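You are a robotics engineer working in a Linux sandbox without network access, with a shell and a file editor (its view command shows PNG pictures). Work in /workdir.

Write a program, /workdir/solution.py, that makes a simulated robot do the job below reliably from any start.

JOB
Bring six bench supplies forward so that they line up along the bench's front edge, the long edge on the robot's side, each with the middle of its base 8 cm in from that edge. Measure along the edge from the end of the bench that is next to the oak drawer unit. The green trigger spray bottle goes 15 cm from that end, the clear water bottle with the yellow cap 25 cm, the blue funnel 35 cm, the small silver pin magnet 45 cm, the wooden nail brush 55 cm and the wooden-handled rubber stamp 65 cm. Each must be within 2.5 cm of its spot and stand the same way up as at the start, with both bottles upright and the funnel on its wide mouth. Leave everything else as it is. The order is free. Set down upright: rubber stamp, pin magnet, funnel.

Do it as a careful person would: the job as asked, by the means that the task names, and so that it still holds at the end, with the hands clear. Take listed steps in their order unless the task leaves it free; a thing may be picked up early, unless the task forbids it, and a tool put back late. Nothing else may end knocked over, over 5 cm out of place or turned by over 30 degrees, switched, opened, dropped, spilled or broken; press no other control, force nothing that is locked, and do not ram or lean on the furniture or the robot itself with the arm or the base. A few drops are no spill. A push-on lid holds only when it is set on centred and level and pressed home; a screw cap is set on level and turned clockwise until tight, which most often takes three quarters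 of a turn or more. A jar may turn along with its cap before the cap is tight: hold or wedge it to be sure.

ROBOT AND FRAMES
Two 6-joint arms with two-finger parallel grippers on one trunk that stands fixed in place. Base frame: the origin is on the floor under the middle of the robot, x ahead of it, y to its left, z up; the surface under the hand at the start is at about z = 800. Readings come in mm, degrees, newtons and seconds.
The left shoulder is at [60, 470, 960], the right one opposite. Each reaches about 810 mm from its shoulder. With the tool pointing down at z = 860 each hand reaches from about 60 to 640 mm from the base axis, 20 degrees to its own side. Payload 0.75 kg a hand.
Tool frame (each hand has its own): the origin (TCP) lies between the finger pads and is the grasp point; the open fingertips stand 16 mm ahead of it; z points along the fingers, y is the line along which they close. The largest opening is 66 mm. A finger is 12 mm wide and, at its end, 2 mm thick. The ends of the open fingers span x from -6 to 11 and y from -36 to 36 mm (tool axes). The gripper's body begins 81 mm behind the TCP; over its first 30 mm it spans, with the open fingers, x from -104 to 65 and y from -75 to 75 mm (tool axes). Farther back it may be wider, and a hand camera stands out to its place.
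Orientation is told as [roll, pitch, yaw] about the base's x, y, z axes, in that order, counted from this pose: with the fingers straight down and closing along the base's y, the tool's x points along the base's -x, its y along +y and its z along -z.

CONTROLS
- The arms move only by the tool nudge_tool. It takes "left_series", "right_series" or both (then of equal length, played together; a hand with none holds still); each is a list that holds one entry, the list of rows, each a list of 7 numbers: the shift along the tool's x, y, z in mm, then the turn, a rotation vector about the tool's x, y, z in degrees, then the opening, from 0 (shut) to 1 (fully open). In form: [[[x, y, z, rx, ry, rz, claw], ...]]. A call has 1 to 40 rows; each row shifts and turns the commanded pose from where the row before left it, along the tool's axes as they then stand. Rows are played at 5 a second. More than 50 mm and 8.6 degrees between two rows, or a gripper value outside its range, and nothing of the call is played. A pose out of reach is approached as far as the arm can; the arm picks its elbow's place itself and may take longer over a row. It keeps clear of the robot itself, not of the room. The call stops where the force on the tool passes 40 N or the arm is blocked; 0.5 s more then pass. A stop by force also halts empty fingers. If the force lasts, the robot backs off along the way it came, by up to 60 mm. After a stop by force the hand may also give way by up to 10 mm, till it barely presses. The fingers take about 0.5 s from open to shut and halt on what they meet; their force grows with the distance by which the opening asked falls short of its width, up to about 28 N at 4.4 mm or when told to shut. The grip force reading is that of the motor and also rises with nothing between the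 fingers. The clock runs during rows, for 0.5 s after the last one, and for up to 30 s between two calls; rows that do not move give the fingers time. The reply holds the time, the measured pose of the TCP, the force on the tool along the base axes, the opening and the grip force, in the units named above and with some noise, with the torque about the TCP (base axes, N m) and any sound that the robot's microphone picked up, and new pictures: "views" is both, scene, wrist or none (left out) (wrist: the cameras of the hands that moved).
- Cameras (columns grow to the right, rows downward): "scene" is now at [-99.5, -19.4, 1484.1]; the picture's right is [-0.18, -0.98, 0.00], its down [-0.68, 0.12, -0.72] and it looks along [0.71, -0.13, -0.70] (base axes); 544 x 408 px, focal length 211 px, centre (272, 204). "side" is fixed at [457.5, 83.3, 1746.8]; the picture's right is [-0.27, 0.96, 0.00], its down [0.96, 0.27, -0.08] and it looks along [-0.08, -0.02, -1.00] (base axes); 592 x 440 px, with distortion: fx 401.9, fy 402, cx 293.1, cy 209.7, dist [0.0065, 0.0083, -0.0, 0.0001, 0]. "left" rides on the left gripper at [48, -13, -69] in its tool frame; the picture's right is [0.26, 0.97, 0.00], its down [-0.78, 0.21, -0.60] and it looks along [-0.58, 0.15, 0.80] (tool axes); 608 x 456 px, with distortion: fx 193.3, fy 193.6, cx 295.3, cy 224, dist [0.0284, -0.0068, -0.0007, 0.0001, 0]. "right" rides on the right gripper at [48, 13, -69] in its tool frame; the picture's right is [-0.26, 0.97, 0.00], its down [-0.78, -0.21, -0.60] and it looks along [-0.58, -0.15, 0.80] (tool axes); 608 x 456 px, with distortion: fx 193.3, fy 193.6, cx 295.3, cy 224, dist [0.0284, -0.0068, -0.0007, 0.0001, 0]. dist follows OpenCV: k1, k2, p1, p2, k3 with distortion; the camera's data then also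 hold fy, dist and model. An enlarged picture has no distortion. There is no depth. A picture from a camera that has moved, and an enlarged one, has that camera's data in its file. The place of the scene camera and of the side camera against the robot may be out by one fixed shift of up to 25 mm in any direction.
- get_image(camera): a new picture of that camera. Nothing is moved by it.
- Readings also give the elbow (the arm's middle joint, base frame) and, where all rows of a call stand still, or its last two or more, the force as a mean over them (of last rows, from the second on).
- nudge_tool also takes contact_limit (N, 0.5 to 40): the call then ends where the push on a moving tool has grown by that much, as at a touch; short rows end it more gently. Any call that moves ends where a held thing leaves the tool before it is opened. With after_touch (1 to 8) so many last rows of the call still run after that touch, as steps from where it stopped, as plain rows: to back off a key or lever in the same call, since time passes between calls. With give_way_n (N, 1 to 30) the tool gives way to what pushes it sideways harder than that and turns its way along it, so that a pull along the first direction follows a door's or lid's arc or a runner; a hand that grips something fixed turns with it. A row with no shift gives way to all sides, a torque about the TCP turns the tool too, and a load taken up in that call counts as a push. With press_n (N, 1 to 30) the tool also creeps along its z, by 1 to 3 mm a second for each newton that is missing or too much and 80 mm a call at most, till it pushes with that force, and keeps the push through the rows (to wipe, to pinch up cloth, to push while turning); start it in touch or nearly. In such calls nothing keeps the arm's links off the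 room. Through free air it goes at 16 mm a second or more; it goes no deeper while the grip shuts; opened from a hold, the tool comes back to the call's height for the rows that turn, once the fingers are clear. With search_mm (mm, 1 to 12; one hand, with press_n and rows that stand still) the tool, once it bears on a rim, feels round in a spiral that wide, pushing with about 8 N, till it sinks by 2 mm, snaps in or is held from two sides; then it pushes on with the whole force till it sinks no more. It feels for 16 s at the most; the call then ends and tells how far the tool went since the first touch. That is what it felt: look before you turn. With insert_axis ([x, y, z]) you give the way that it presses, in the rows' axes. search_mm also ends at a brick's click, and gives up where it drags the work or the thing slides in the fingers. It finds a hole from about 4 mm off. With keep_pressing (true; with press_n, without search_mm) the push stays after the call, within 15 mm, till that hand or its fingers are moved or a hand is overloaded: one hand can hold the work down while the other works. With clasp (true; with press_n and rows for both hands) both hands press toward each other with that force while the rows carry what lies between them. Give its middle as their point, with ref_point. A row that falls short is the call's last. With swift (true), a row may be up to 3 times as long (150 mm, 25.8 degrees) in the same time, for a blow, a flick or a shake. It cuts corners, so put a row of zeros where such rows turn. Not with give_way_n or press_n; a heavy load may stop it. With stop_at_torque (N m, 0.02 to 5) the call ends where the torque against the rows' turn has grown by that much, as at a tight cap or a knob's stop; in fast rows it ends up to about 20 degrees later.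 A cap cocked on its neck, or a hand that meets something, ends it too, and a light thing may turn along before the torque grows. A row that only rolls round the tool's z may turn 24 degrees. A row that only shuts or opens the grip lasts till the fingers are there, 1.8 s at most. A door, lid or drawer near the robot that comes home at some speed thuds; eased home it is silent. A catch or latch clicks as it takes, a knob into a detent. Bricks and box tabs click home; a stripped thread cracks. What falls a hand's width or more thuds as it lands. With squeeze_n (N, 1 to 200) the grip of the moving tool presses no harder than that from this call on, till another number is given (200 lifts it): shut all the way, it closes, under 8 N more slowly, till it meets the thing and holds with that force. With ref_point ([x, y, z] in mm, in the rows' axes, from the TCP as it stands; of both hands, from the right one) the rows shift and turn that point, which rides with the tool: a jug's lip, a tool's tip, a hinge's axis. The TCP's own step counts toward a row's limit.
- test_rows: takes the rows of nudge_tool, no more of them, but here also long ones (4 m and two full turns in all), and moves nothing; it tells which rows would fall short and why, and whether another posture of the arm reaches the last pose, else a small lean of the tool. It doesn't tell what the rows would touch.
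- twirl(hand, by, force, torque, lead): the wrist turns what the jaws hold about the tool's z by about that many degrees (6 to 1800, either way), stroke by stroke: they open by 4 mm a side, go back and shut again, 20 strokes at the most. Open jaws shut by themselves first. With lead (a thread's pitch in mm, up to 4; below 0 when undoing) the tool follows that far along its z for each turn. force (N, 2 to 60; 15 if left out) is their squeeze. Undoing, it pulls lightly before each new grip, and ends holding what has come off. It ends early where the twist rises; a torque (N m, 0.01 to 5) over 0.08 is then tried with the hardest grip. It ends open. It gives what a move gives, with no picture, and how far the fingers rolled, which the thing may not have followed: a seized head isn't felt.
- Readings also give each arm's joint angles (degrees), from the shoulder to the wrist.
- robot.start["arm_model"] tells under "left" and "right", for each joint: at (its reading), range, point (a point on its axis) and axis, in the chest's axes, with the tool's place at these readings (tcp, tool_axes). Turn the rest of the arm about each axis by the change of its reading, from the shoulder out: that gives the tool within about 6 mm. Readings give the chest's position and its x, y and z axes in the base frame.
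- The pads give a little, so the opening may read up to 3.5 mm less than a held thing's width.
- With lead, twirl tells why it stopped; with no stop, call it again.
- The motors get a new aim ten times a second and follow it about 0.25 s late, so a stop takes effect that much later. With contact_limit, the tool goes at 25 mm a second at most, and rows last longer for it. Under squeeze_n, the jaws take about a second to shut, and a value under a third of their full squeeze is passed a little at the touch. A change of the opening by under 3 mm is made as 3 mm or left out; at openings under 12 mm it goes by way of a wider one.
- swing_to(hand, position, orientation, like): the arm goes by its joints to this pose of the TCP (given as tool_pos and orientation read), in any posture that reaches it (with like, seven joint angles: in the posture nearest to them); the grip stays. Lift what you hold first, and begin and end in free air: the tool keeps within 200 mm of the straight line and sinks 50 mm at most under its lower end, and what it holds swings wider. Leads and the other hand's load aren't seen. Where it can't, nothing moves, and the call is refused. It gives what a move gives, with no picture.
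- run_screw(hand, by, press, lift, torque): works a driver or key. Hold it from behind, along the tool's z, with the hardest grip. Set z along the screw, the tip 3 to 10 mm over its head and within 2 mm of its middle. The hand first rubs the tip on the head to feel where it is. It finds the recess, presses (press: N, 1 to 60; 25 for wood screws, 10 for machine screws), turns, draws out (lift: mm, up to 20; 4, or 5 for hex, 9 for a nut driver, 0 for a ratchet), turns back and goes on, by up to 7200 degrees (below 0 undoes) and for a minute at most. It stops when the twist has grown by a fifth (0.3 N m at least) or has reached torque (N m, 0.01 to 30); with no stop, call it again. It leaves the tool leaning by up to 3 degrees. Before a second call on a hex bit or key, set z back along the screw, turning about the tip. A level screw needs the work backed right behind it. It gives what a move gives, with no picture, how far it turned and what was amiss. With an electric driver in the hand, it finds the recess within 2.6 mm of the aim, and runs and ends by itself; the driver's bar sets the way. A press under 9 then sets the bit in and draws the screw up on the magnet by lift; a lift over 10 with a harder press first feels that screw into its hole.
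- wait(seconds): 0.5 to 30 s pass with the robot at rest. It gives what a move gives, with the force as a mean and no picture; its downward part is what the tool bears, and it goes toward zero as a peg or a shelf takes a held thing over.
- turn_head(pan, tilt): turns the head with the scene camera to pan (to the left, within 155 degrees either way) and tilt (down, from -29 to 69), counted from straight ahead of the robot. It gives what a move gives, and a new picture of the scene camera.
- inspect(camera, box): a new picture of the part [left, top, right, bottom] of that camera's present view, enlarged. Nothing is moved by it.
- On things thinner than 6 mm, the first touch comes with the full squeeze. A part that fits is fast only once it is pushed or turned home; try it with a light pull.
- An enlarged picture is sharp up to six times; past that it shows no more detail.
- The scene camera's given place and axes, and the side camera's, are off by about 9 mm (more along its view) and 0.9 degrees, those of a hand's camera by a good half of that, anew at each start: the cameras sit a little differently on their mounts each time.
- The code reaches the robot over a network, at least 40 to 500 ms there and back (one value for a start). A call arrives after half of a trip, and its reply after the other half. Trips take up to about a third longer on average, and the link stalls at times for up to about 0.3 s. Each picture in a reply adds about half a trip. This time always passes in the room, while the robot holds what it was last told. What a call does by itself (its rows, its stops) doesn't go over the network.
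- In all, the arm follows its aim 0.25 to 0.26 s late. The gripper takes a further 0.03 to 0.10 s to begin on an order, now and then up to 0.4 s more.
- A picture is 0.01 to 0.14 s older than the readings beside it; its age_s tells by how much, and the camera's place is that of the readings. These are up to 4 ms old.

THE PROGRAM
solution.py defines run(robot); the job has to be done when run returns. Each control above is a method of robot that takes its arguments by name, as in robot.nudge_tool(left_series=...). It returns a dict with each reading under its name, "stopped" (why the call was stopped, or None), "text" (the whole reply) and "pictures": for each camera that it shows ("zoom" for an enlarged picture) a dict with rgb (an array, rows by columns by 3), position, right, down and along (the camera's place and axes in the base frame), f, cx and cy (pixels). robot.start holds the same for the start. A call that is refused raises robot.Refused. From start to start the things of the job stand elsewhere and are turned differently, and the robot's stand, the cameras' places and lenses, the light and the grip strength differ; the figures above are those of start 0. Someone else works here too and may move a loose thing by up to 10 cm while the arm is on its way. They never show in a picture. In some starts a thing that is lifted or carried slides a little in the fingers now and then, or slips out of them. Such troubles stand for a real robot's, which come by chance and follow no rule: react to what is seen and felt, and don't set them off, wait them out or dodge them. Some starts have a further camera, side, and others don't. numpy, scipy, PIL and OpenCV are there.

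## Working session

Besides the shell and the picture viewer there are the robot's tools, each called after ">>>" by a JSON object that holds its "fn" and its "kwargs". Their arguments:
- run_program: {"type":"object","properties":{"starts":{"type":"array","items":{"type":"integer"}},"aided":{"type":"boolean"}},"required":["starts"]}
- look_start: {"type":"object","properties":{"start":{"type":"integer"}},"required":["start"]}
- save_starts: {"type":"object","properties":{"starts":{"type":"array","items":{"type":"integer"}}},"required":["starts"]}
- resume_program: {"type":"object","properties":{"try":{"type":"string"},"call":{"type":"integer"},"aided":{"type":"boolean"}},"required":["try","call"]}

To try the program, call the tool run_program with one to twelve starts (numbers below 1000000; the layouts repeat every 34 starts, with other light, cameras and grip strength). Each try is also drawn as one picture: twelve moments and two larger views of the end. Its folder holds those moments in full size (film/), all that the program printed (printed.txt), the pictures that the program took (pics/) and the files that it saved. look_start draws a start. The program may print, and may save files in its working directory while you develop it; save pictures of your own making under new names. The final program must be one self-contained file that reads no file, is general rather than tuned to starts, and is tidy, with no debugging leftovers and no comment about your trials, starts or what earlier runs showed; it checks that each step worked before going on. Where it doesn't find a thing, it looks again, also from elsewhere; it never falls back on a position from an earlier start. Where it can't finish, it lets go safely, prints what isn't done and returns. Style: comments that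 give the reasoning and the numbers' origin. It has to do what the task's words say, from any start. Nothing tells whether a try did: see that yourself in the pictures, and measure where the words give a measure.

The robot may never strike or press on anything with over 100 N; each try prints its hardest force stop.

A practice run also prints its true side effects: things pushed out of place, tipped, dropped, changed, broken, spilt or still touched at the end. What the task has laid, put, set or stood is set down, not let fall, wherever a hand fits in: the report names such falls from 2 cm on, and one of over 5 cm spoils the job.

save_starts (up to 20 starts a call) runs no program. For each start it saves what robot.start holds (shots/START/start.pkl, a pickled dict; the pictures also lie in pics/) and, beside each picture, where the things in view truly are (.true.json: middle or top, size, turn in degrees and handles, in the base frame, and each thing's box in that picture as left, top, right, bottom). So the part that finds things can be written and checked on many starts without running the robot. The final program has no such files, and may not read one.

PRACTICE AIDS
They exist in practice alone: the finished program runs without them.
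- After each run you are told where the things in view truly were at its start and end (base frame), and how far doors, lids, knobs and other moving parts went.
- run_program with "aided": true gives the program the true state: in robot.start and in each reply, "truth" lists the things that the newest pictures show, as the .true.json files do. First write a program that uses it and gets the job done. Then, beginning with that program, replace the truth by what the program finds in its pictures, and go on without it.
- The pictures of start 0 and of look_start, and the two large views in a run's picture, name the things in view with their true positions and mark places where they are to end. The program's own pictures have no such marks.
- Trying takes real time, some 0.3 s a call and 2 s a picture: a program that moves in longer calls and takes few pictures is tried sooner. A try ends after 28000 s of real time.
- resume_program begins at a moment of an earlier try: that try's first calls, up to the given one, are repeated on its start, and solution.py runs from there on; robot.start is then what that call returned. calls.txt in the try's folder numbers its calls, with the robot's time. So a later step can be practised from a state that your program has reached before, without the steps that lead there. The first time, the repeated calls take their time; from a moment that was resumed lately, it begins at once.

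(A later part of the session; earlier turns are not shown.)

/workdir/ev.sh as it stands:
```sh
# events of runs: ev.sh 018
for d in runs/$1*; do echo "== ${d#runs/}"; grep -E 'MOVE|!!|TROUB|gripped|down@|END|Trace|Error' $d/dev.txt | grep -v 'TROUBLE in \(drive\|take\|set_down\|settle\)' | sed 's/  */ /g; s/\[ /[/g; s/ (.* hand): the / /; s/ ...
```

```bash
cd /workdir && cat src/p2.py
```

```text
# ------------------------------------------------------------------ the arms
# A pose of a hand is (x, y, z, heading, tilt) in the map: the fingers lean forward from straight
# down by the tilt, toward the heading, and always close along a level line.

# The links, as the robot's arm model gives them; the upper arm is cranked by 60 mm.
UPPER, CRANK, FORE, HAND = np.hypot(300, 60), np.degrees(np.arctan2(60, 300)), 300.0, 200.0
FULL_OPENING = 66.0
BACKWARD, FORWARD, STILL = range(3)     # how a joint has last turned


def axes_of(poses):
    return about(2, poses[..., 3]) @ about(1, 180 - poses[..., 4])


def polar(shoulder, poses):
    """Poses as the arm has them: the wrist's bearing and reach, z, the heading from that bearing, the tilt."""
    x, y = np.moveaxis((poses[..., :3] - HAND * axes_of(poses)[..., 2] - shoulder)[..., :2], -1, 0)
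    bearing = np.degrees(np.arctan2(y, x))
    return np.stack([bearing, np.hypot(x, y), poses[..., 2], poses[..., 3] - bearing, poses[..., 4]], -1)


def from_polar(shoulder, places):
    poses = places + places[..., :1] * np.eye(5)[3]
    poses[..., :2] = (shoulder + about(2, places[..., 0])[..., 0] * places[..., 1:2] + HAND * axes_of(poses)[..., 2])[..., :2]
    return poses


def chain(shoulder, q):
    """The tool's place and axes at joint angles q, and a point and the axis of each joint."""
    q = np.moveaxis(q, -1, 0)
    swing = about(2, q[0])
    elbow = shoulder + UPPER * (swing @ about(1, q[1] + CRANK))[..., 2]
    fore = swing @ about(1, q[1] + q[2])
    wrist = elbow + FORE * fore[..., 2]
    rolled = fore @ about(2, q[3])
    R = rolled @ about(1, q[4]) @ about(2, q[5])
    points = np.stack(np.broadcast_arrays(shoulder, shoulder, elbow, wrist, wrist, wrist), -2)
    axes = np.stack([swing[..., 2], swing[..., 1], swing[..., 1], fore[..., 2], rolled[..., 1], R[..., 2]], -2)
    return wrist + HAND * R[..., 2], R, points, axes


def joints_for(shoulder, p, R):
    """The joint angles (elbow up) for poses of the tool, and the wrist's way from the shoulder."""
    wrist = p - HAND * R[..., 2] - shoulder
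    stretch = np.linalg.norm(wrist, axis=-1)
    d = np.clip(stretch, 50, UPPER + FORE - 1)
    swing = np.degrees(np.arctan2(wrist[..., 1], wrist[..., 0]))
    line = np.degrees(np.arccos(wrist[..., 2] / stretch))
    upper = line - np.degrees(np.arccos((UPPER ** 2 + d ** 2 - FORE ** 2) / (2 * UPPER * d))) - CRANK
    fore = line + np.degrees(np.arccos((FORE ** 2 + d ** 2 - UPPER ** 2) / (2 * FORE * d)))
    M = flip(about(2, swing) @ about(1, fore)) @ R
    hand = np.degrees([np.arctan2(M[..., 1, 2], M[..., 0, 2]), np.arccos(np.clip(M[..., 2, 2], -1, 1)),
                       np.arctan2(M[..., 2, 1], -M[..., 2, 0])])
    return np.stack([swing, upper, fore - upper, *hand], -1), stretch


class Misreading:
    """A Kalman filter for how far a hand truly lies from where its motors are read.

    Its state is an offset of each joint, of the tool on its wrist and of the map against the
    base, and a rest that belongs to the posture of the last look and fades away from it.  The
    deviations follow the robot's description: some millimetres, and 2 to 6 degrees.
    """

    REST = spread(3, 0.7)

    def __init__(self, shoulder):
        self.shoulder, self.last, self.state = shoulder, np.zeros(6), np.zeros(24)
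        self.covariance = block_diag(np.eye(6) * np.radians(1.5) ** 2, spread(3, 3), spread(12, 0.7), self.REST)

    def likeness(self, q):
        return np.exp(-np.linalg.norm(q - self.last, axis=-1) / 80)

    def effects(self, q):
        """The shift and turn of the tool for each entry of the state."""
        p, R, points, axes = chain(self.shoulder, q)
        H = np.zeros(p.shape[:-1] + (6, 24))
        H[..., :3, :6], H[..., 3:, :6] = flip(np.cross(axes, p[..., None, :] - points)), flip(axes)
        H[..., :3, 6:9] = H[..., 3:, 9:12] = R
        H[..., 12:18] = np.eye(6)
        H[..., :3, 15:18] = flip(np.cross(np.eye(3), p[..., None, :] - [450, 0, TOP]))
        H[..., 18:] = np.eye(6) * self.likeness(q)[..., None, None]
        return H

    def error(self, q):
        e = self.effects(q) @ self.state
        return e[..., :3], turn(e[..., 3:])

    def come_to(self, q):
        """Moves the rest to the posture q; returns the covariance of the tool's pose there."""
        kept = self.likeness(q)
        fade = np.r_[np.ones(18), np.full(6, kept)]
        self.last, self.state = q, self.state * fade
        self.covariance = self.covariance * np.outer(fade, fade)
        self.covariance[18:, 18:] += (1 - kept ** 2) * self.REST + spread(0.7, 0.15)
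        H = self.effects(q)
        return H @ self.covariance @ H.T

    def learn(self, correction, remaining):
        """Takes in a fit that began with the covariance from come_to."""
        H = self.effects(self.last)
        before = H @ self.covariance @ H.T
        gain = self.covariance @ H.T @ np.linalg.inv(before)
        self.state = self.state + gain @ correction
        self.covariance = self.covariance - gain @ (before - remaining) @ gain.T


class Arm:
    """Moves one hand to poses of the map, in spite of soft joints and misread poses."""

    def __init__(self, robot, side):
        self.robot, self.side, self.outward = robot, side, 1 if side == "left" else -1
        self.shoulder = np.array([60.0, 470.0 * self.outward, 960.0])
        self.misreading = Misreading(self.shoulder)
        self.read(robot.start)
        self.sense, self.more_lag = np.full(6, BACKWARD), np.zeros((3, 6))
        self.command = self.as_read(robot.start)        # a guess till anchor() is called
        self.opening = FULL_OPENING
        self.lifts_to = 520.0       # the wrist's reach up to which the shoulder can raise a bottle
        self.pose = np.r_[self.as_read(robot.start).p, 0, 0]
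        self.mount = self.as_read(robot.start).own_axes(camera_of(robot.start["pictures"][side]))
        # Out here the arm hides nothing from the head, and its camera faces the wall.
        self.rest = np.array([430, 440 * self.outward, 1180, -8 * self.outward, 58.0])
        self.held = None        # the thing in the fingers, in the tool's axes
        self.gripped = None     # the same as the fingers closed on it, and as far as it has slid since

    def as_read(self, reply):
        R = Rotation.from_euler("xyz", reply[self.side + "_orientation"], degrees=True).as_matrix()
        return Body(reply[self.side + "_tool_pos"], R * [-1, 1, -1])

    def read(self, reply):
        tool = self.as_read(reply)
        self.q, self.stretch = joints_for(self.shoulder, tool.p, tool.R)
        self.width, self.angles = reply[self.side + "_width"], reply[self.side + "_joint angles"]

    def anchor(self):
        """Commands the present pose outright; rows only change the command, and stops upset it."""
        self.sense[:], self.more_lag[:] = STILL, 0
        command = Body(*chain(self.shoulder, self.q - self.lag(self.q))[:2])
        angles = Rotation.from_matrix(command.R * [-1, 1, -1]).as_euler("xyz", degrees=True)
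        with contextlib.suppress(self.robot.Refused):       # the old command then still holds
            self.read(self.robot.swing_to(hand=self.side, position=command.p.tolist(), orientation=angles.tolist(),
                                          like=[float(angle) for angle in self.angles]))
            self.command = command

    @property
    def tool(self):
        """Where the tool is believed to be."""
        p, R = chain(self.shoulder, self.q)[:2]
        shift, twist = self.misreading.error(self.q)
        return Body(p + shift, twist @ R)

    def true_pose(self):
        tool = self.tool
        heading = np.degrees(np.arctan2(-tool.R[0, 1], tool.R[1, 1]))
        forward = about(2, heading)[:, 0] @ tool.R[:, 2]
        return np.r_[tool.p, self.pose[3] + wrap(heading - self.pose[3]), np.degrees(np.arctan2(forward, -tool.R[2, 2]))]

    def joints(self, poses, rounds=3):
        """The readings at which the tool truly has these poses, and the wrist's stretch."""
        p, R = poses[..., :3], axes_of(poses)
        q, stretch = joints_for(self.shoulder, p, R)
        for _ in range(rounds):
            shift, twist = self.misreading.error(q)
            q, stretch = joints_for(self.shoulder, p - shift, flip(twist) @ R)
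        return q, stretch

    def play(self, rows, views="none", **options):
        """Plays rows of shifts and turns; raises Trouble if they are cut short."""
        for first in range(0, len(rows), 40):
            series = [[*map(float, row), self.opening / FULL_OPENING] for row in rows[first:first + 40]]
            reply = self.robot.nudge_tool(**{self.side + "_series": [series]}, views=views, **options)
            self.read(reply)
            if reply["stopped"] or "out of reach" in reply["text"]:
                self.command = self.as_read(reply)      # the robot goes on from about there
                why = (reply["stopped"] or "a pose is out of reach").split(";")[0]
                raise Stopped(f"the {self.side} arm did not finish its move ({why})")
        return reply

    def reach(self, q):
        """How far the wrist is out from the shoulder, seen from above."""
        return np.linalg.norm((chain(self.shoulder, q)[2][3] - self.shoulder)[:2])

    @property
    def laden(self):
        return self.held is not None and self.held.kind.heavy

    def lag(self, q):
        """Reading less command of each joint, in degrees, after it has turned as self.sense tells.

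        Friction stops a joint short and the weight pulls it down, the shoulder the more the
        farther the arm reaches out.  The numbers are this arm's usual ones, backward and forward;
        a joint that is to stand still is commanded halfway between.
        """
        reach, load = self.reach(q) / 500, float(self.laden)
        backward = np.array([0.15, (2.3 + 0.8 * load) * reach, 0.9 + 0.3 * load, 0.1, 0.35, 0.15])
        forward = np.array([-0.1, (0.8 + 0.9 * load) * reach - 0.95, -0.15 + 0.3 * load, -0.1, -0.15, -0.15])
        return (np.array([backward, forward, (backward + forward) / 2]) + self.more_lag)[self.sense, np.arange(6)]

    def spare_shoulder(self, path):
        """The same heights without raising the shoulder, where that takes the hand only a little farther out.

        Far out, a shoulder that bears a bottle sticks, and its effort reads as a push on the tool
        that stops the robot.  With the forearm about level, the elbow's lever is its length.
        """
        spared = np.maximum.accumulate(np.maximum(path[:, 1], self.q[1])) - path[:, 1]
        reach = self.reach(self.q)
        if not self.laden or reach < self.lifts_to or spared.max() > 4:      # 4 degrees are 13 mm
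            return path
        R = chain(self.shoulder, path)[1]
        wrist = chain(self.shoulder, path + np.outer(spared, [0, 1, -reach / FORE, 0, 0, 0]))[2][:, 3]
        return joints_for(self.shoulder, wrist + HAND * R[..., 2], R)[0]

    def drive(self, path, learn=True):
        """Runs through joint readings, one a row, with each joint's command ahead by its lag.

        Returns False if friction has stopped the arm: when it is nearly straight, the joints have
        so little lever along it that their friction alone can read as the robot's limit of 40 N.
        """
        self.more_lag *= np.exp(-abs(path[-1] - self.q).max() / 30)    # it was learned for this posture
        path = self.spare_shoulder(path)
        self.sense[1] = STILL       # only the shoulder has friction enough to stand safely within it
        rows = []
        for before, q in zip([self.q, *path], path):
            self.sense = np.where(abs(q - before) > 0.01, np.where(q > before, FORWARD, BACKWARD), self.sense)
            command = Body(*chain(self.shoulder, q - self.lag(q))[:2])
            step, self.command = self.command.own_axes(command), command
            twist = vector_of(step.R)
            n = 1 + int(max(np.linalg.norm(step.p) / 48, np.degrees(np.linalg.norm(twist)) / 8.3))
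            rows += [[*(step.p @ turn(twist * k / n) / n), *np.degrees(twist / n)] for k in range(n)]
        try:
            self.play(rows + [np.zeros(6)])
        except Stopped as stop:
            if self.stretch < 440 or "force" not in str(stop):
                raise
            if self.laden:
                self.lifts_to = min(self.lifts_to, self.reach(self.q) - 10)
            return False
        if learn:
            self.more_lag[self.sense, np.arange(6)] += self.q - path[-1]
            self.more_lag = self.more_lag.clip(-2, 2)
        return True

    def timed(self, poses, pace):
        """Joint readings along poses, at most pace mm a row, with a gentle start and end."""
        q = self.joints(poses)[0]
        q += np.linspace(1, 0, len(q))[:, None] * (self.q - q[0])
        rows = np.maximum(np.linalg.norm(np.diff(poses[:, :3], axis=0), axis=1) / pace,
                          abs(np.diff(q, axis=0) * [1, 1.5, 1.5, 1, 1, 1]).max(1) / (1.5 + pace / 7))
        clock = np.r_[0, np.cumsum(rows + 1e-6)]
        speed = np.r_[0.3, 0.7, np.ones(max(int(clock[-1]) - 1, 0)), 0.7, 0.3]
        ticks = np.cumsum(speed) / speed.sum() * clock[-1]
        return np.array([np.interp(ticks, clock, joint) for joint in q.T]).T

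    def follow(self, poses, pace, learn=True):
        """Goes through poses; stopped by friction, it sags, gets back onto its way and goes on."""
        self.pose = poses[-1].copy()
        for _ in range(3):
            if self.drive(self.timed(poses, pace), learn):
                return
            nearest = np.linalg.norm(poses[:, :3] - self.tool.p, axis=1).argmin()
            poses = np.vstack([self.true_pose(), poses[nearest:]])
        raise Trouble(f"the {self.side} arm is stopped again and again")

    def go(self, pose, pace, learn=True):
        self.follow(np.linspace(self.pose, pose, 12), pace, learn)

    def goal(self):
        """The joint readings that come as near to the pose as the shoulder allows."""
        return self.spare_shoulder(self.joints(self.pose[None])[0])[0]

    def miss(self):
        return np.linalg.norm(chain(self.shoulder, self.goal())[0] - chain(self.shoulder, self.q)[0])

    def settle(self, within):
        """Nudges the joints that friction has left short till the tool is that near its pose."""
        for _ in range(5):
            gap = self.goal() - self.q
            if self.miss() < within and abs(gap[3:]).max() < 2:
                break
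            levers = np.radians([550, 550, 450, 150, 200, 60])     # mm at the tool for a degree
            gap[abs(gap) * levers < within / 2.5] = 0
            if not self.drive(self.q + np.outer([0.5, 1], gap)):
                break

    def open_to(self, opening, **options):
        self.opening = opening
        self.play([np.zeros(6)] * 3, **options)

    def picture(self):
        return self.play([np.zeros(6)], "wrist")["pictures"][self.side]

    def find_mount(self):
        """Corrects the camera's place on the hand by where it sees the fingers, open and shut."""
        scenes = []
        for opening in (0.0, FULL_OPENING / 2, FULL_OPENING):
            self.open_to(opening)
            scenes.append((View(self.picture(), self.mount), fingers(self.width)))
        fit(scenes, {self.mount: spread(4, 0.6)}, (30, 24, 18, 13, 9, 6, 4, 3, 3))
```

```bash
cd /workdir && cat src/p4.py
```

```text
# ------------------------------------------------------------------ the job

# Corners of the room in which the arms can work, with the height of a bottle at its far side.
WORKROOM = np.array([(190, -440, TOP), (190, 520, TOP), (780, 560, TOP), (780, -420, TOP),
                     (720, -330, TOP + 230), (720, 150, TOP + 230)])
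# Poses of the left hand, above the bottles, from which its camera overlooks the bench.
OUTLOOKS = np.array([(400, 210, 1105, -30, 25), (540, 380, 1105, -35, 35), (430, 40, 1105, -20, 35)], float)
ALLOWED = 25.0          # from the task
GOOD_ENOUGH = 17.0      # leaves room for twice the map's error of about 4 mm
MOST_MOVES, MOST_FAILURES = 25, 6       # in all, and for one thing


class Job:
    def __init__(self, robot):
        self.robot = robot
        self.arms = [Arm(robot, "left"), Arm(robot, "right")]
        self.bench, self.things, self.bare, self.clutter = None, {}, {}, np.zeros((1, 3))
        self.failures = {kind: [] for kind in KINDS}        # the grips of moves that were given up
        self.plain = None       # the head camera's whole view, at the place that the robot tells
        self.head = None        # that camera in the map

    # -------------------------------------------------------------- the head's map

    def bodies(self, *without):
        return [self.bench] + [thing for thing in self.things.values() if thing not in without]

    def enlarged(self, camera, plain, points, zoom):
        """One picture of points that a plain view shows, from tiles that overlap a little."""
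        pixels = plain.project(points)[0].clip(0, plain.size)
        tile, low = plain.size // zoom, pixels.min(0)
        counts = np.ceil((pixels.max(0) - low - 4) / (tile - 4)).clip(1).astype(int)
        low = np.minimum(low, plain.size - 4 - counts * (tile - 4)).clip(0).astype(int)
        corners = [low + (tile - 4) * step for step in np.ndindex(*counts)]
        return stitch([self.robot.inspect(camera=camera, box=[*corner.tolist(), *(corner + tile).tolist()])["pictures"]["zoom"]
                       for corner in corners])

    def head_view(self, zoom):
        return View(self.enlarged("scene", self.plain, WORKROOM, zoom), self.head)

    def first_survey(self):
        """Finds the bench; the known sizes of the things then correct the head camera's place."""
        for pan in (5, -15, 25):
            picture = self.robot.turn_head(pan=pan, tilt=48)["pictures"]["scene"]
            self.plain, self.head = View(picture, camera_of(picture)), camera_of(picture)
            view = self.head_view(4)
            self.bench = find_bench(view)
            if self.bench and agreement(view, [self.bench], self.bench)[0] > 0.4:
                break
        else:
            raise Trouble("the bench's corner by the drawer unit was not found")
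        for _ in range(2):      # what a misplaced camera has let slip is found the second time
            self.things = find_things(view, self.bench, KINDS, [])
            loose = {body: spread([30, 30, 0], [0, 0, 20]) for body in self.bodies()}
            fit([(view, self.bodies())], {self.head: spread(15, 0.7), **loose}, (8, 6, 4, 3, 3),
                expected={self.head: camera_of(picture)})
        self.survey(view)

    def search(self, view, kinds):
        known = [thing for kind, thing in self.things.items() if kind not in kinds]
        self.things.update(find_things(view, self.bench, kinds, known))

    def survey(self, view=None):
        """Brings the map up to date, with both arms at rest."""
        view = view or self.head_view(4)
        doubtful = [kind for kind in KINDS if kind not in self.things]
        for kind, thing in list(self.things.items()):
            seen, earned = refit(view, self.bodies(thing), thing, 14, spread([6, 6, 0], [0, 0, 10]))
            if earned > 0.45:
                self.things[kind] = seen
                continue
            doubtful.append(kind)
            if filling(view, self.bodies(), thing)[1] > 0.5:       # gone, not merely hidden
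                del self.things[kind]
        self.search(view, [kind for kind in KINDS if kind in doubtful])
        self.bare = {kind: filling(view, self.bodies(), thing)[1] for kind, thing in self.things.items()}
        self.clutter = find_clutter(view, self.bench, self.bodies()[1:])

    def check_still(self):
        """Raises Trouble if bare bench shows where a thing stood.  An arm can only hide it."""
        view = self.head_view(2)
        for kind, thing in self.things.items():
            if filling(view, self.bodies(), thing)[1] > self.bare.get(kind, 1) + 0.4:
                raise Trouble(f"the {kind.name} has been moved")

    # -------------------------------------------------------------- the hands' cameras

    def find_held(self, arm, picture, riders):
        """Finds how the thing sits in the fingers: first whether it has slid down, then finely."""
        self.check_grip(arm)
        tool = arm.tool
        arm.held = arm.gripped.copy()
        arm.held.p -= UP @ tool.R * sunk(View(picture, tool, arm.mount, riders), self.bodies(), tool.carry(arm.held))
        arm.gripped = arm.held.copy()
        view = View(picture, arm.mount, riders=[arm.mount.own_axes(rider) for rider in riders])
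        fit([(view, [arm.held])], {arm.held: spread([3, 1, 3], [1.5, 4, 3])}, (12, 8, 5, 3))

    def look(self, arm, target=None, first=False):
        """Finds the hand in the map, and with it the target or the thing held.  Returns the view."""
        picture = arm.picture()
        riders = fingers(arm.width)
        if arm.held:
            self.find_held(arm, picture, riders)
            riders.append(arm.held)
        doubt = arm.misreading.come_to(arm.q)
        believed, bodies = arm.tool, [body.copy() for body in self.bodies(target)] + ([target] if target else [])
        view = View(picture, arm.tool, arm.mount, riders)
        tool, camera = view.carrier, view.camera
        # At the first look the picture may be shifted and rolled by up to three deviations.
        trials = []
        for roll in np.arange(-9, 10, 3) if first else (0,):
            twist = turn(camera.R[:, 2] * np.radians(roll))
            tool.p, tool.R = camera.p + twist @ (believed.p - camera.p), twist @ believed.R
            trials.append((*best_shift(view, outline(view, bodies), 45 if first else 18), tool.p, tool.R))
        shift, _, tool.p, tool.R = max(trials, key=lambda trial: trial[1])
        loose = {body: spread([3, 3, 0], [0, 0, 4]) for body in bodies[1:]}
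        remaining = fit([(view, bodies)], {tool: doubt, **loose}, (14, 10, 7, 5, 3, 3), shift, {tool: believed})
        if target:
            # Someone may have pushed it a little; it is followed if it clearly fits better there.
            earned = credit(view, bodies[:-1], target)
            moved, better = refit(view, bodies[:-1], target, 40, STANDING)
            if better > max(earned + 0.2, 0.5):
                target.p, target.R = moved.p, moved.R
            elif earned < 0.1 or (earned < 0.3 and filling(view, bodies, target)[0] < 0.4):
                raise Trouble(f"the {target.kind.name} is not where it was")
        arm.misreading.learn(tool.offset_from(believed), remaining[tool])
        return view

    def overlook(self, arm, outlook, first=False):
        """Looks over the bench from above, also for things that the head has not found."""
        def look_over():
            arm.anchor()
            arm.go(outlook * [1, arm.outward, 1, arm.outward, 1], 30)
            view = self.look(arm, first=first)
            self.search(view, [kind for kind in KINDS if kind not in self.things])
        self.attempt(arm, look_over)
        self.insist(arm, lambda: arm.go(arm.rest, 30))

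    # -------------------------------------------------------------- one move

    def check_grip(self, arm):
        """The pads give by up to 3.5 mm; a grip a little off the planned height adds some more."""
        kind = arm.held.kind
        if not 0.5 * kind.width < arm.width < kind.width + 8:
            raise Trouble(f"the fingers do not hold the {kind.name} as planned ({arm.width:.0f} mm)")

    def take(self, move):
        arm, thing, kind = move.arm, move.thing, move.thing.kind
        arm.anchor()
        arm.open_to(kind.opening)
        descent = max(np.flatnonzero(move.way_in[:, 2] > TOP + 270).max(), 1)
        arm.follow(move.way_in[:descent + 1], 30)
        self.check_still()
        if descent + 1 < len(move.way_in):
            arm.follow(move.way_in[descent:], 20)
        for distance, within in ((BACK_OFF, 5), (35, 3), (0, 1.5)):
            for _ in range(3):
                arm.go(backed_off(np.r_[thing.p + UP * kind.height, move.grip[3:]], distance), 8)
                arm.settle(within)
                self.look(arm, thing)
                arm.pose = backed_off(np.r_[thing.p + UP * kind.height, move.grip[3:]], distance)
                if arm.miss() < 2 * within + 2:
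                    break
            arm.settle(within)
        arm.open_to(0, squeeze_n=kind.squeeze)
        # Closing has centred the thing between the fingers, and turned a flat one into line.
        thing.R = about(2, askew(thing, arm.pose[3])) @ thing.R
        arm.held = arm.tool.own_axes(self.things.pop(kind))
        arm.held.p[1] -= arm.held.place(UP * kind.height)[1]
        arm.gripped = arm.held.copy()
        self.check_grip(arm)

    def bring(self, move):
        arm, kind = move.arm, move.thing.kind
        arm.go(np.r_[arm.pose[:2], move.way_over[0, 2:]], 8)
        arm.settle(4)
        self.look(arm)
        if (arm.tool.R @ arm.held.place(UP * kind.height))[2] < -7:
            raise Trouble(f"the {kind.name} has slid in the fingers")
        self.check_still()
        arm.follow(move.way_over, 18)
        for _ in range(3):
            arm.settle(3)
            self.look(arm)
            # A thing that has swung in the fingers is tilted back, unless that is within the fit's noise.
            swung = np.degrees(np.arcsin(arm.tool.carry(arm.held).R[:, 2] @ about(2, arm.pose[3])[:, 0]))
            arm.pose[4] += swung * (abs(swung) > 4)
            arm.pose[:3] = move.place + UP * kind.clearance - axes_of(arm.pose) @ arm.held.p
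            if arm.miss() < 6 and abs(swung) <= 4:
                break
            arm.go(arm.pose, 8)
        arm.settle(2)
        self.check_grip(arm)

    def set_down(self, arm):
        """Lowers the thing held till the bench takes it over, so that the soft arm stays behind.

        In free air the hand stays within 4 mm of a short step down and 12 mm of a long one.
        """
        level = arm.tool.p[2] - (arm.tool.carry(arm.held).points[:, 2].min() - TOP)
        for above in (8, -4, -7, -10, -13):
            arm.go(np.r_[arm.pose[:2], level + above, arm.pose[3:]], 6 if above > 0 else 3, learn=False)
            behind, arm.pose[2] = arm.tool.p[2] - arm.pose[2], arm.tool.p[2]
            if behind > (12 if above > 0 else 4):
                break
            if above > 0:
                arm.settle(2)
        if behind > 8:      # it has touched early: take the push back before the fingers open
            arm.drive(arm.q[None], learn=False)

    def let_go(self, arm):
        thing = arm.tool.carry(arm.held)
        self.things[thing.kind] = Body([*thing.p[:2], TOP], about(2, thing.yaw), kind=thing.kind)
        arm.held, arm.opening = None, thing.kind.opening

    def withdraw(self, arm):
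        arm.open_to(arm.opening, squeeze_n=200)
        if arm.pose[2] < TOP + 270:
            arm.go(backed_off(arm.pose, BACK_OFF), 10)
        arm.follow(free_route(arm, arm.pose, arm.rest, arm.opening, cloud(self.things.values()))[1], 28)

    def attempt(self, arm, *steps):
        """Does steps till one fails; tells whether all have worked."""
        try:
            for step in steps:
                step()
            return True
        except (Trouble, self.robot.Refused) as trouble:
            print(f"Setback: {trouble}.")
            arm.pose = arm.true_pose()
            return False

    def insist(self, arm, way_to_rest):
        if not any(self.attempt(arm, way_to_rest) for _ in range(3)):
            raise Trouble(f"the {arm.side} arm cannot get to its rest")

    def clear(self, arm):
        """Sets down what the hand holds, wherever that is, and brings the arm to its rest."""
        if arm.held:
            for _ in range(3):
                if arm.width < 3 or self.attempt(arm, lambda: self.set_down(arm)):
                    break
            self.let_go(arm)
        self.insist(arm, lambda: self.withdraw(arm))

    def carry_out(self, move):
        if not self.attempt(move.arm, lambda: self.take(move), lambda: self.bring(move)):
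            self.failures[move.thing.kind].append(move.grip)
        self.clear(move.arm)

    # -------------------------------------------------------------- the whole

    def off_spot(self, thing):
        return np.linalg.norm(self.bench.own_axes(thing).p[:2] - [EDGE_IN, thing.kind.along])

    def unfinished(self):
        return [thing for thing in self.things.values() if self.off_spot(thing) > GOOD_ENOUGH]

    def raise_arm(self, arm):
        """Up first, above the bottles, and a little toward the shoulder to stay in reach."""
        inward = (arm.shoulder - arm.pose[:3])[:2] * 0.04
        arm.go(np.r_[arm.pose[:2] + inward, max(arm.pose[2], TOP + 285), arm.pose[3:]], 15)
        arm.go(arm.rest, 30)

    def work(self):
        for arm in self.arms:
            self.insist(arm, lambda: self.raise_arm(arm))
            arm.find_mount()
        self.first_survey()
        for arm in self.arms:
            self.overlook(arm, OUTLOOKS[0], first=True)
        outlooks = [(arm, outlook) for outlook in OUTLOOKS[::-1] for arm in self.arms]
        for _ in range(MOST_MOVES):
            wanted = [thing for thing in self.unfinished() if len(self.failures[thing.kind]) < MOST_FAILURES]
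            move = Planner(self.arms, self.bench, list(self.things.values()), wanted, self.clutter, self.failures).next_move()
            if move:
                self.carry_out(move)
                self.survey()
            elif len(self.things) < len(KINDS) and outlooks:
                self.overlook(*outlooks.pop(0))
            else:
                break

    def report(self):
        for kind in KINDS:
            if kind not in self.things:
                print(f"Not done: the {kind.name} was not found standing on the bench.")
            elif self.off_spot(self.things[kind]) > ALLOWED:
                print(f"Not done: the {kind.name} is {self.off_spot(self.things[kind]):.0f} mm from its spot.")


def run(robot):
    job = Job(robot)
    try:
        job.work()
    except (Trouble, robot.Refused) as trouble:
        print(f"Stopped: {trouble}.")
    job.report()
```

>>> {"fn": "run_program", "kwargs": {"starts": [3065,3066,3073,3082,3084,3085,3086]}}

```text
start 3065: the program ran to its end; ended at 497 s after 250 calls; force stops 0; side effects: none; picture: runs/025_start3065/film.png
truly, at the start (base frame, mm): nail brush middle [411.0, 138.0, 817.0], turned -90.0 degrees; laminate bench middle [810.0, 750.0, 400.0], turned -90.0 degrees; rubber stamp middle [606.0, 404.0, 839.0], turned -90.0 degrees; steel pin magnet middle [478.0, 120.0, 813.0], turned 123.0 degrees; trigger spray bottle middle [623.0, -160.0, 912.0], turned -90.0 degrees; water bottle middle [550.0, -10.0, 906.0], turned -90.0 degrees; funnel middle [650.0, 120.0, 862.0], turned -90.0 degrees; lid middle [550.0, -10.0, 1010.0], turned -90.0 degrees; spray bottle trigger middle [623.0, -129.0, 980.0], turned to -0.0 degrees (shut 0.0, open 20.0); big amethyst cluster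 middle [612.0, 527.0, 829.0], turned -90.0 degrees
truly, at the end (base frame, mm): nail brush middle [352.0, 198.0, 817.0], turned 34.0 degrees; laminate bench middle [810.0, 750.0, 400.0], turned -90.0 degrees; rubber stamp middle [353.0, 296.0, 839.0], turned -101.0 degrees; steel pin magnet middle [350.0, 104.0, 813.0], turned 123.0 degrees; trigger spray bottle middle [351.0, -196.0, 912.0], turned -81.0 degrees; water bottle middle [350.0, -108.0, 906.0], turned -110.0 degrees; funnel middle [348.0, -7.0, 862.0], turned -139.0 degrees; spray bottle trigger middle [346.0, -166.0, 980.0], turned to -0.0 degrees (shut 0.0, open 20.0); lid middle [350.0, -108.0, 1010.0], turned -110.0 degrees; big amethyst cluster middle [612.0, 527.0, 829.0], turned -90.0 degrees; pale amethyst middle [659.0, 509.0, 829.0], turned -90.0 degrees; small bismuth bar middle [603.0, 599.0, 812.0], turned -90.0 degrees; long dark amethyst middle [655.0, 559.0, 824.0], turned -90.0 degrees; bismuth crystal middle [622.0, 606.0, 816.0], turned -90.0 degrees; small dark amethyst middle [683.0, 501.0, 818.0], turned -90.0 degrees
truly, parts that move: spray bottle trigger turns from 0 (shut) to 20 (open) degrees: -0 at the start, -0 to -0 on the way, -0 at the end; ultrasonic bath timer knob turns from 0 (shut) to 270 (open) degrees: 0 at the start, 0 to 0 on the way, 0 at the end

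start 3066: the program ran to its end; ended at 465 s after 266 calls; force stops 0; side effects: none; picture: runs/025_start3066/film.png
truly, at the start (base frame, mm): nail brush middle [564.0, 19.0, 817.0], turned -90.0 degrees; laminate bench middle [860.0, 800.0, 400.0], turned -90.0 degrees; rubber stamp middle [618.0, 328.0, 839.0], turned -90.0 degrees; steel pin magnet middle [553.0, 296.0, 813.0], turned 108.0 degrees; trigger spray bottle middle [518.0, -123.0, 912.0], turned -90.0 degrees; water bottle middle [627.0, 48.0, 906.0], turned 180.0 degrees; funnel middle [700.0, 170.0, 862.0], turned -90.0 degrees; lid middle [627.0, 48.0, 1010.0], turned 180.0 degrees; big amethyst cluster middle [662.0, 577.0, 829.0], turned -90.0 degrees; spray bottle trigger middle [518.0, -92.0, 980.0], turned to -0.0 degrees (shut 0.0, open 20.0); pale amethyst middle [709.0, 559.0, 829.0], turned -90.0 degrees
truly, at the end (base frame, mm): nail brush middle [406.0, 245.0, 817.0], turned 6.0 degrees; laminate bench middle [860.0, 800.0, 400.0], turned -90.0 degrees; rubber stamp middle [404.0, 350.0, 839.0], turned -91.0 degrees; steel pin magnet middle [402.0, 153.0, 813.0], turned 111.0 degrees; trigger spray bottle middle [408.0, -152.0, 912.0], turned -150.0 degrees; water bottle middle [405.0, -49.0, 906.0], turned 121.0 degrees; funnel middle [391.0, 49.0, 862.0], turned -139.0 degrees; spray bottle trigger middle [435.0, -136.0, 980.0], turned to -0.0 degrees (shut 0.0, open 20.0); lid middle [405.0, -49.0, 1010.0], turned 121.0 degrees; big amethyst cluster middle [662.0, 577.0, 829.0], turned -90.0 degrees
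truly, parts that move: spray bottle trigger turns from 0 (shut) to 20 (open) degrees: -0 at the start, -0 to -0 on the way, -0 at the end

start 3073: the program ran to its end; ended at 489 s after 272 calls; force stops 0; side effects: none; picture: runs/025_start3073/film.png
truly, at the start (base frame, mm): nail brush middle [363.0, 58.0, 817.0], turned -90.0 degrees; laminate bench middle [810.0, 750.0, 400.0], turned -90.0 degrees; rubber stamp middle [531.0, 232.0, 839.0], turned -90.0 degrees; steel pin magnet middle [531.0, 158.0, 813.0], turned -23.0 degrees; trigger spray bottle middle [630.0, -146.0, 912.0], turned -90.0 degrees; water bottle middle [493.0, -53.0, 906.0], turned -89.0 degrees; funnel middle [650.0, 120.0, 862.0], turned -90.0 degrees; lid middle [493.0, -53.0, 1010.0], turned -89.0 degrees; spray bottle trigger middle [630.0, -115.0, 980.0], turned to -0.0 degrees (shut 0.0, open 20.0); big amethyst cluster middle [612.0, 527.0, 829.0], turned -90.0 degrees
truly, at the end (base frame, mm): nail brush middle [354.0, 196.0, 817.0], turned -89.0 degrees; laminate bench middle [810.0, 750.0, 400.0], turned -90.0 degrees; rubber stamp middle [352.0, 297.0, 839.0], turned -90.0 degrees; steel pin magnet middle [351.0, 102.0, 813.0], turned -42.0 degrees; trigger spray bottle middle [345.0, -191.0, 912.0], turned -61.0 degrees; water bottle middle [353.0, -105.0, 906.0], turned -99.0 degrees; funnel middle [344.0, -4.0, 862.0], turned -138.0 degrees; spray bottle trigger middle [330.0, -165.0, 980.0], turned to -0.0 degrees (shut 0.0, open 20.0); lid middle [353.0, -105.0, 1010.0], turned -99.0 degrees; big amethyst cluster middle [612.0, 527.0, 829.0], turned -90.0 degrees; pale amethyst middle [659.0, 509.0, 829.0], turned -90.0 degrees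; long dark amethyst middle [655.0, 559.0, 824.0], turned -90.0 degrees; bismuth crystal middle [622.0, 606.0, 816.0], turned -90.0 degrees
truly, parts that move: spray bottle trigger turns from 0 (shut) to 20 (open) degrees: -0 at the start, -0 to -0 on the way, -0 at the end; ultrasonic bath timer knob turns from 0 (shut) to 270 (open) degrees: 0 at the start, 0 to 0 on the way, 0 at the end; ultrasonic bath power button slides from 0 (shut) to 2 (open) mm: -0 at the start, -0 to -0 on the way, -0 at the end
Setback: the nail brush is not where it was.

start 3082: the program ran to its end; ended at 464 s after 304 calls; force stops 0; side effects: none; picture: runs/025_start3082/film.png
truly, at the start (base frame, mm): nail brush middle [546.0, 53.0, 817.0], turned -90.0 degrees; laminate bench middle [810.0, 700.0, 400.0], turned -90.0 degrees; rubber stamp middle [520.0, 314.0, 839.0], turned -90.0 degrees; steel pin magnet middle [444.0, 46.0, 813.0], turned -125.0 degrees; trigger spray bottle middle [465.0, -113.0, 912.0], turned -90.0 degrees; water bottle middle [550.0, -60.0, 906.0], turned -90.0 degrees; funnel middle [650.0, 70.0, 862.0], turned -90.0 degrees; spray bottle trigger middle [465.0, -82.0, 980.0], turned to -0.0 degrees (shut 0.0, open 20.0); lid middle [550.0, -60.0, 1010.0], turned -90.0 degrees
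truly, at the end (base frame, mm): nail brush middle [358.0, 145.0, 817.0], turned -14.0 degrees; laminate bench middle [810.0, 700.0, 400.0], turned -90.0 degrees; rubber stamp middle [356.0, 251.0, 839.0], turned -90.0 degrees; steel pin magnet middle [353.0, 52.0, 813.0], turned -125.0 degrees; trigger spray bottle middle [362.0, -251.0, 912.0], turned -168.0 degrees; water bottle middle [352.0, -157.0, 906.0], turned -140.0 degrees; funnel middle [345.0, -52.0, 862.0], turned -136.0 degrees; spray bottle trigger middle [392.0, -245.0, 980.0], turned to -0.0 degrees (shut 0.0, open 20.0); lid middle [352.0, -157.0, 1010.0], turned -140.0 degrees; big amethyst cluster middle [612.0, 477.0, 829.0], turned -90.0 degrees; small bismuth bar middle [603.0, 549.0, 812.0], turned -90.0 degrees; pale amethyst middle [659.0, 459.0, 829.0], turned -90.0 degrees; bismuth crystal middle [622.0, 556.0, 816.0], turned -90.0 degrees; long dark amethyst middle [655.0, 509.0, 824.0], turned -90.0 degrees; green bismuth note middle [624.0, 570.0, 808.0], its own corners [[601.0, 593.0, 809.0], [596.0, 551.0, 808.0], [648.0, 543.0, 808.0], [646.0, 598.0, 808.0]], 100% lying open
truly, parts that move: spray bottle trigger turns from 0 (shut) to 20 (open) degrees: -0 at the start, -0 to -0 on the way, -0 at the end
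Setback: the spray bottle has slid in the fingers.

start 3084: the program ran to its end; ended at 362 s after 246 calls; force stops 0; side effects: none; picture: runs/025_start3084/film.png
truly, at the start (base frame, mm): nail brush middle [427.0, -6.0, 817.0], turned -90.0 degrees; laminate bench middle [810.0, 750.0, 400.0], turned -90.0 degrees; rubber stamp middle [458.0, 195.0, 839.0], turned -90.0 degrees; steel pin magnet middle [637.0, 251.0, 813.0], turned 157.0 degrees; trigger spray bottle middle [448.0, -176.0, 912.0], turned -90.0 degrees; water bottle middle [550.0, -10.0, 906.0], turned -90.0 degrees; funnel middle [650.0, 120.0, 862.0], turned -90.0 degrees; spray bottle trigger middle [448.0, -145.0, 980.0], turned to -0.0 degrees (shut 0.0, open 20.0); lid middle [550.0, -10.0, 1010.0], turned -90.0 degrees
truly, at the end (base frame, mm): nail brush middle [353.0, 198.0, 817.0], turned 36.0 degrees; laminate bench middle [810.0, 750.0, 400.0], turned -90.0 degrees; rubber stamp middle [352.0, 299.0, 839.0], turned -90.0 degrees; steel pin magnet middle [350.0, 102.0, 813.0], turned 157.0 degrees; trigger spray bottle middle [357.0, -201.0, 912.0], turned -140.0 degrees; water bottle middle [352.0, -107.0, 906.0], turned -131.0 degrees; funnel middle [345.0, -6.0, 862.0], turned -140.0 degrees; spray bottle trigger middle [380.0, -181.0, 980.0], turned to -0.0 degrees (shut 0.0, open 20.0); lid middle [352.0, -107.0, 1010.0], turned -131.0 degrees; big amethyst cluster middle [612.0, 527.0, 829.0], turned -90.0 degrees; pale amethyst middle [659.0, 509.0, 829.0], turned -90.0 degrees; long dark amethyst middle [655.0, 559.0, 824.0], turned -90.0 degrees
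truly, parts that move: spray bottle trigger turns from 0 (shut) to 20 (open) degrees: -0 at the start, -0 to -0 on the way, -0 at the end

start 3085: the program ran to its end; ended at 390 s after 251 calls; force stops 0; side effects: none; picture: runs/025_start3085/film.png
truly, at the start (base frame, mm): nail brush middle [443.0, 43.0, 817.0], turned -90.0 degrees; laminate bench middle [810.0, 700.0, 400.0], turned -90.0 degrees; rubber stamp middle [597.0, 238.0, 839.0], turned -90.0 degrees; steel pin magnet middle [470.0, 276.0, 813.0], turned 173.0 degrees; trigger spray bottle middle [582.0, -182.0, 912.0], turned -90.0 degrees; water bottle middle [550.0, -60.0, 906.0], turned -90.0 degrees; funnel middle [650.0, 70.0, 862.0], turned -90.0 degrees; lid middle [550.0, -60.0, 1010.0], turned -90.0 degrees; spray bottle trigger middle [582.0, -151.0, 980.0], turned to -0.0 degrees (shut 0.0, open 20.0)
truly, at the end (base frame, mm): nail brush middle [352.0, 145.0, 817.0], turned -91.0 degrees; laminate bench middle [810.0, 700.0, 400.0], turned -90.0 degrees; rubber stamp middle [352.0, 245.0, 839.0], turned -90.0 degrees; steel pin magnet middle [351.0, 51.0, 813.0], turned 172.0 degrees; trigger spray bottle middle [360.0, -252.0, 912.0], turned -170.0 degrees; water bottle middle [353.0, -166.0, 906.0], turned -91.0 degrees; funnel middle [344.0, -54.0, 862.0], turned -130.0 degrees; spray bottle trigger middle [390.0, -246.0, 980.0], turned to -0.0 degrees (shut 0.0, open 20.0); lid middle [353.0, -166.0, 1010.0], turned -91.0 degrees; big amethyst cluster middle [612.0, 477.0, 829.0], turned -90.0 degrees; pale amethyst middle [659.0, 459.0, 829.0], turned -90.0 degrees; small bismuth bar middle [603.0, 549.0, 812.0], turned -90.0 degrees;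 long dark amethyst middle [655.0, 509.0, 824.0], turned -90.0 degrees; bismuth crystal middle [622.0, 556.0, 816.0], turned -90.0 degrees; green bismuth note middle [624.0, 570.0, 808.0], its own corners [[601.0, 593.0, 809.0], [596.0, 551.0, 808.0], [648.0, 543.0, 808.0], [646.0, 598.0, 808.0]], 100% lying open; small dark amethyst middle [683.0, 451.0, 818.0], turned -90.0 degrees
truly, parts that move: spray bottle trigger turns from 0 (shut) to 20 (open) degrees: -0 at the start, -0 to -0 on the way, -0 at the end

start 3086: the program ran to its end; ended at 380 s after 243 calls; force stops 0; side effects: none; picture: runs/025_start3086/film.png
truly, at the start (base frame, mm): nail brush middle [434.0, 82.0, 817.0], turned -90.0 degrees; laminate bench middle [760.0, 700.0, 400.0], turned -90.0 degrees; rubber stamp middle [557.0, 338.0, 839.0], turned -90.0 degrees; steel pin magnet middle [445.0, 237.0, 813.0], turned -51.0 degrees; trigger spray bottle middle [388.0, -173.0, 912.0], turned -90.0 degrees; water bottle middle [500.0, -60.0, 906.0], turned -90.0 degrees; funnel middle [595.0, 58.0, 862.0], turned 90.0 degrees; spray bottle trigger middle [388.0, -142.0, 980.0], turned to -0.0 degrees (shut 0.0, open 20.0); lid middle [500.0, -60.0, 1010.0], turned -90.0 degrees; big amethyst cluster middle [562.0, 477.0, 829.0], turned -90.0 degrees; pale amethyst middle [609.0, 459.0, 829.0], turned -90.0 degrees; measuring jug middle [700.0, -270.0, 872.0], turned -90.0 degrees; small dark amethyst middle [633.0, 451.0, 818.0], turned -90.0 degrees; long dark amethyst middle [605.0, 509.0, 824.0], turned -90.0 degrees
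truly, at the end (base frame, mm): nail brush middle [302.0, 148.0, 817.0], turned -101.0 degrees; laminate bench middle [760.0, 700.0, 400.0], turned -90.0 degrees; rubber stamp middle [304.0, 246.0, 839.0], turned -90.0 degrees; steel pin magnet middle [304.0, 51.0, 813.0], turned -51.0 degrees; trigger spray bottle middle [307.0, -248.0, 912.0], turned -131.0 degrees; water bottle middle [301.0, -157.0, 906.0], turned -129.0 degrees; funnel middle [309.0, -38.0, 862.0], turned 43.0 degrees; spray bottle trigger middle [327.0, -225.0, 980.0], turned to -0.0 degrees (shut 0.0, open 20.0); lid middle [301.0, -157.0, 1010.0], turned -129.0 degrees; big amethyst cluster middle [562.0, 477.0, 829.0], turned -90.0 degrees; pale amethyst middle [609.0, 459.0, 829.0], turned -90.0 degrees; long dark amethyst middle [605.0, 509.0, 824.0], turned -90.0 degrees; small dark amethyst middle [633.0, 451.0, 818.0], turned -90.0 degrees; alabaster slab middle [609.0, 570.0, 814.0], turned -90.0 degrees; grey and purple jasper middle [669.0, 472.0, 822.0], turned -90.0 degrees; peach stilbite on basalt middle [568.0, 632.0, 820.0], turned -90.0 degrees
truly, parts that move: spray bottle trigger turns from 0 (shut) to 20 (open) degrees: -0 at the start, -0 to -0 on the way, -0 at the end
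```

```bash
cd /workdir && ls runs/025_start3085 && cat sm.sh st.sh | head -30; bash ev.sh 025; cat t30.py
```

```text
calls.txt
dev.txt
drives.pkl
film
film.png
log.pkl
pics
printed.txt
solution.py
# short summary of runs: sm.sh 009
for d in runs/$1*; do echo "== $d"; grep -E 'MOVE|!!|TROUB|gripped|down@|END|Trace|Error' $d/dev.txt | sed 's/  */ /g; s/\[ /[/g; s/(the readings.*//; s/; the commanded.*//; s/ miss.*//' | awk '/^MOVE/{printf "\n%s %s %s %s", $1,$3,$4,$5; next} {printf " |%s",$0}' | cut -c1-260; echo; grep survey $d/dev.txt | sed -n '1p;$p' | sed 's/  */ /g; s/\[ /[/g'; done
for d in runs/$1*; do grep -E 'MOVE|!!|gripped|down@' $d/dev.txt | sed 's/  */ /g; s/\[ /[/g; s/(.* hand): the / /; s/on the tool.*//; s/;.*//; s/stopped in//' | awk -v d=${d#runs/} '/^MOVE/{printf "\n%s %s",d,$0; next} /gripped/{printf " G"; next} /down@/{printf " D"; next} {printf " %s r%s%s",$3,$5,($6=="force"?"":$6)}' | grep ' r[0-9]'; done
== 025_start3065
END t 493.1 calls 251 real 595 rss 193
== 025_start3066
END t 462.5 calls 267 real 591 rss 194
== 025_start3073
MOVE@31 t64 nail brush left [357.9 48.1 825 -90 20 ] -> [344.4 188.9 839 -90 20 ] cost 0.4 | TROUBLE in look the nail brush is not where it was
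END t 486 calls 273 real 597 rss 194
== 025_start3082
END t 461.6 calls 305 real 600 rss 239
== 025_start3084
END t 361.9 calls 247 real 472 rss 195
== 025_start3085
END t 388.7 calls 252 real 507 rss 194
== 025_start3086
END t 378.9 calls 244 real 505 rss 195
from lg import *
R={}
for f in sorted(glob.glob('runs/0[12][189]_*/drives.pkl')):
    if int(f[5:8])<18: continue
    for i,side,q0,path,q,cq,sense,held,learn in pickle.load(open(f,'rb')):
        if not held: continue
        sh=np.array([60,470*(1 if side=='left' else -1),960.])
        P=chain(sh,path)[0];e=chain(sh,q)[0][2]-P[-1,2];d=P[-1]-chain(sh,q0)[0]
        k='carry' if np.linalg.norm(d[:2])>40 else 'lift' if d[2]>20 else None
        if k: R.setdefault((k,'bottle' in held),[]).append(e)
for k,v in R.items(): print(k,len(v),np.percentile(v,[0,5,25,50,75,95,100]).round(1))
```

```bash
cd /workdir && cat src/dev.py
```

```text
# ================================================================== development hooks
import pickle, time, traceback
_LOG, _TXT, _TRUTH = [], [], {}
_TN = {'trigger spray bottle':'spray bottle','water bottle':'water bottle','funnel':'funnel','nail brush':'nail brush','rubber stamp':'rubber stamp','steel pin magnet':'pin magnet'}
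np.set_printoptions(precision=1, suppress=True, linewidth=200)
def _say(*a):
    _TXT.append(' '.join(str(x) for x in a))
    with open(_OUT, 'a') as f: f.write(_TXT[-1] + '\n')
_OUT = 'dev.txt'
def _slim(r):
    r = dict(r); r.pop('arm_model', None)
    if r.get('pictures'):
        r['pictures'] = {k: dict(p, rgb=None) for k, p in r['pictures'].items()}
    return r
class _Spy:
    def __init__(s, robot): s.robot, s.start, s.Refused = robot, robot.start, robot.Refused; _LOG.append(('start', {}, _slim(robot.start))); s.t = 0
    def __getattr__(s, name):
        def call(**kw):
            r = getattr(s.robot, name)(**kw); _LOG.append((name, kw, _slim(r))); s.t = r.get('time', s.t)
            for t in r.get('truth') or []: _TRUTH[_TN.get(t['name'], t['name'])] = t
            if r.get('stopped') or 'out of reach' in r['text'] or 'sound' in r['text']: _say('!! call', len(_LOG) - 1, r.get('stopped'), [l for l in r['text'].split('\n') if 'reach' in l or 'sound' in l])
            return r
        return call
def _wrap(cls, name, after=None, before=None):
    f = getattr(cls, name)
    def g(self, *a, **k):
        st = before(self, *a, **k) if before else None
        try: out = f(self, *a, **k)
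        except Trouble as e: _say('   TROUBLE in', name, e); raise
        if after: after(self, st, out, *a, **k)
        return out
    setattr(cls, name, g)
def _true(name):
    t, b = _TRUTH.get(name), _TRUTH.get('laminate bench')
    if t and b: return np.array(t['centre'][:2]) + about(2, t['yaw'])[:2, 0] * {'funnel': -10, 'spray bottle': 9.5}.get(name, 0) - np.array(b['centre'][:2]) + [540, 1100]
def _surveyed(job, st, out, *a):
    txt = []
    for k in KINDS:
        t = job.things.get(k)
        if t is None: txt.append(k.name[:5] + ' MISSING'); continue
        l = job.bench.own_axes(t).p[:2]; tr = _true(k.name)
        txt.append('%s %s%s' % (k.name[:5], l.round().astype(int), '' if tr is None else ' e%s' % (l - tr).round().astype(int)))
    _say('survey@%d' % (len(_LOG) - 1), ' '.join(txt), 'clutter', len(job.clutter))
def _looked(job, st, view, arm, target=None, first=False):
    d = arm.tool.offset_from(st[0]); T = target or None
    bs = job.bodies(); sh = [agreement(view, bs, b) for b in bs]
    _say('  look@%d' % (len(_LOG) - 1), arm.side[0], 'd', d[:3], np.degrees(d[3:]), 'agree', ' '.join('%.1f' % s if n > 10 else '-' for s, n in sh),
         ('target d%s cr%.2f' % ((T.p - st[1])[:2], credit(view, job.bodies(T), T))) if T else '',
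         ('held d%s lean%.1f z%.1f w%.1f true %s' % (arm.held.p - st[1], arm.tool.carry(arm.held).lean, arm.tool.carry(arm.held).p[2] - TOP, arm.width, _held(job, arm))) if arm.held else '')
    _VIEWS.append((len(_LOG) - 1, view.carrier.p, view.carrier.R, arm.mount.p, arm.mount.R, arm.width, [(b.kind and b.kind.name, b.p, b.R) for b in bs], arm.held and (arm.held.kind.name, arm.held.p, arm.held.R), arm.q))
def _held(job, arm):
    n = arm.held.kind.name; t = _TRUTH.get(n)
    if t and _true(n) is not None: return 'e%s z%.1f lean%s' % (job.bench.own_axes(arm.tool.carry(arm.held)).p[:2] - _true(n), t['foot_top_z'][0] - TOP, t['tilt'])
_VIEWS = []
_wrap(Job, 'survey', _surveyed)
_wrap(Job, 'look', _looked, lambda job, arm, target=None, first=False: (arm.tool, (target or arm.held or ORIGIN).p.copy()))
_wrap(Job, 'carry_out', None, lambda job, m: _say('MOVE@%d t%.0f' % (len(_LOG) - 1, job.robot.t), m.thing.kind.name, m.arm.side, m.grip, '->', m.way_over[-1], 'cost %.1f' % m.cost))
_wrap(Job, 'take', lambda job, st, out, m: _say('  gripped w', m.arm.width, 'miss', m.arm.tool.p - m.arm.pose[:3]))
_wrap(Job, 'set_down', lambda job, st, out, arm: _say('  down@%d' % (len(_LOG) - 1), 'z %.1f' % (arm.tool.carry(arm.held).points[:, 2].min() - TOP), 'calls', len(_LOG) - st), lambda job, arm: len(_LOG))
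_wrap(Arm, 'find_mount', lambda arm, st, out: _say('mount', arm.side, arm.mount.offset_from(st) * [1, 1, 1, 57, 57, 57]), lambda arm: arm.mount.copy())
_wrap(Arm, 'settle', lambda arm, st, out, w: _say('     settle %.1f: %.1f -> %.1f in %d' % (w, st[0], arm.miss(), len(_LOG) - st[1])) if len(_LOG) > st[1] else None, lambda arm, w: (arm.miss(), len(_LOG)))
_DRIVES = []
_wrap(Arm, 'drive', lambda arm, st, out, path, learn=True: out and _DRIVES.append((len(_LOG) - 1, arm.side, st, path, arm.q, joints_for(arm.shoulder, arm.command.p, arm.command.R)[0], arm.sense.copy(), arm.held and arm.held.kind.name, learn)), lambda arm, *a, **k: arm.q)
_run = run
def run(robot):
    import resource
    try: resource.setrlimit(resource.RLIMIT_DATA, (1500 << 20,) * 2)
    except Exception as e: _say('no limit', e)
    spy = _Spy(robot); t0 = time.time()
    try: _run(spy)
    except Exception: _say(traceback.format_exc()); print(traceback.format_exc()[-400:])
    finally:
        _say('END t', spy.t, 'calls', len(_LOG), 'real %.0f' % (time.time() - t0), 'rss', resource.getrusage(0).ru_maxrss >> 10)
        pickle.dump((_LOG, _VIEWS), open('log.pkl', 'wb')); pickle.dump(_DRIVES, open('drives.pkl', 'wb'))
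```

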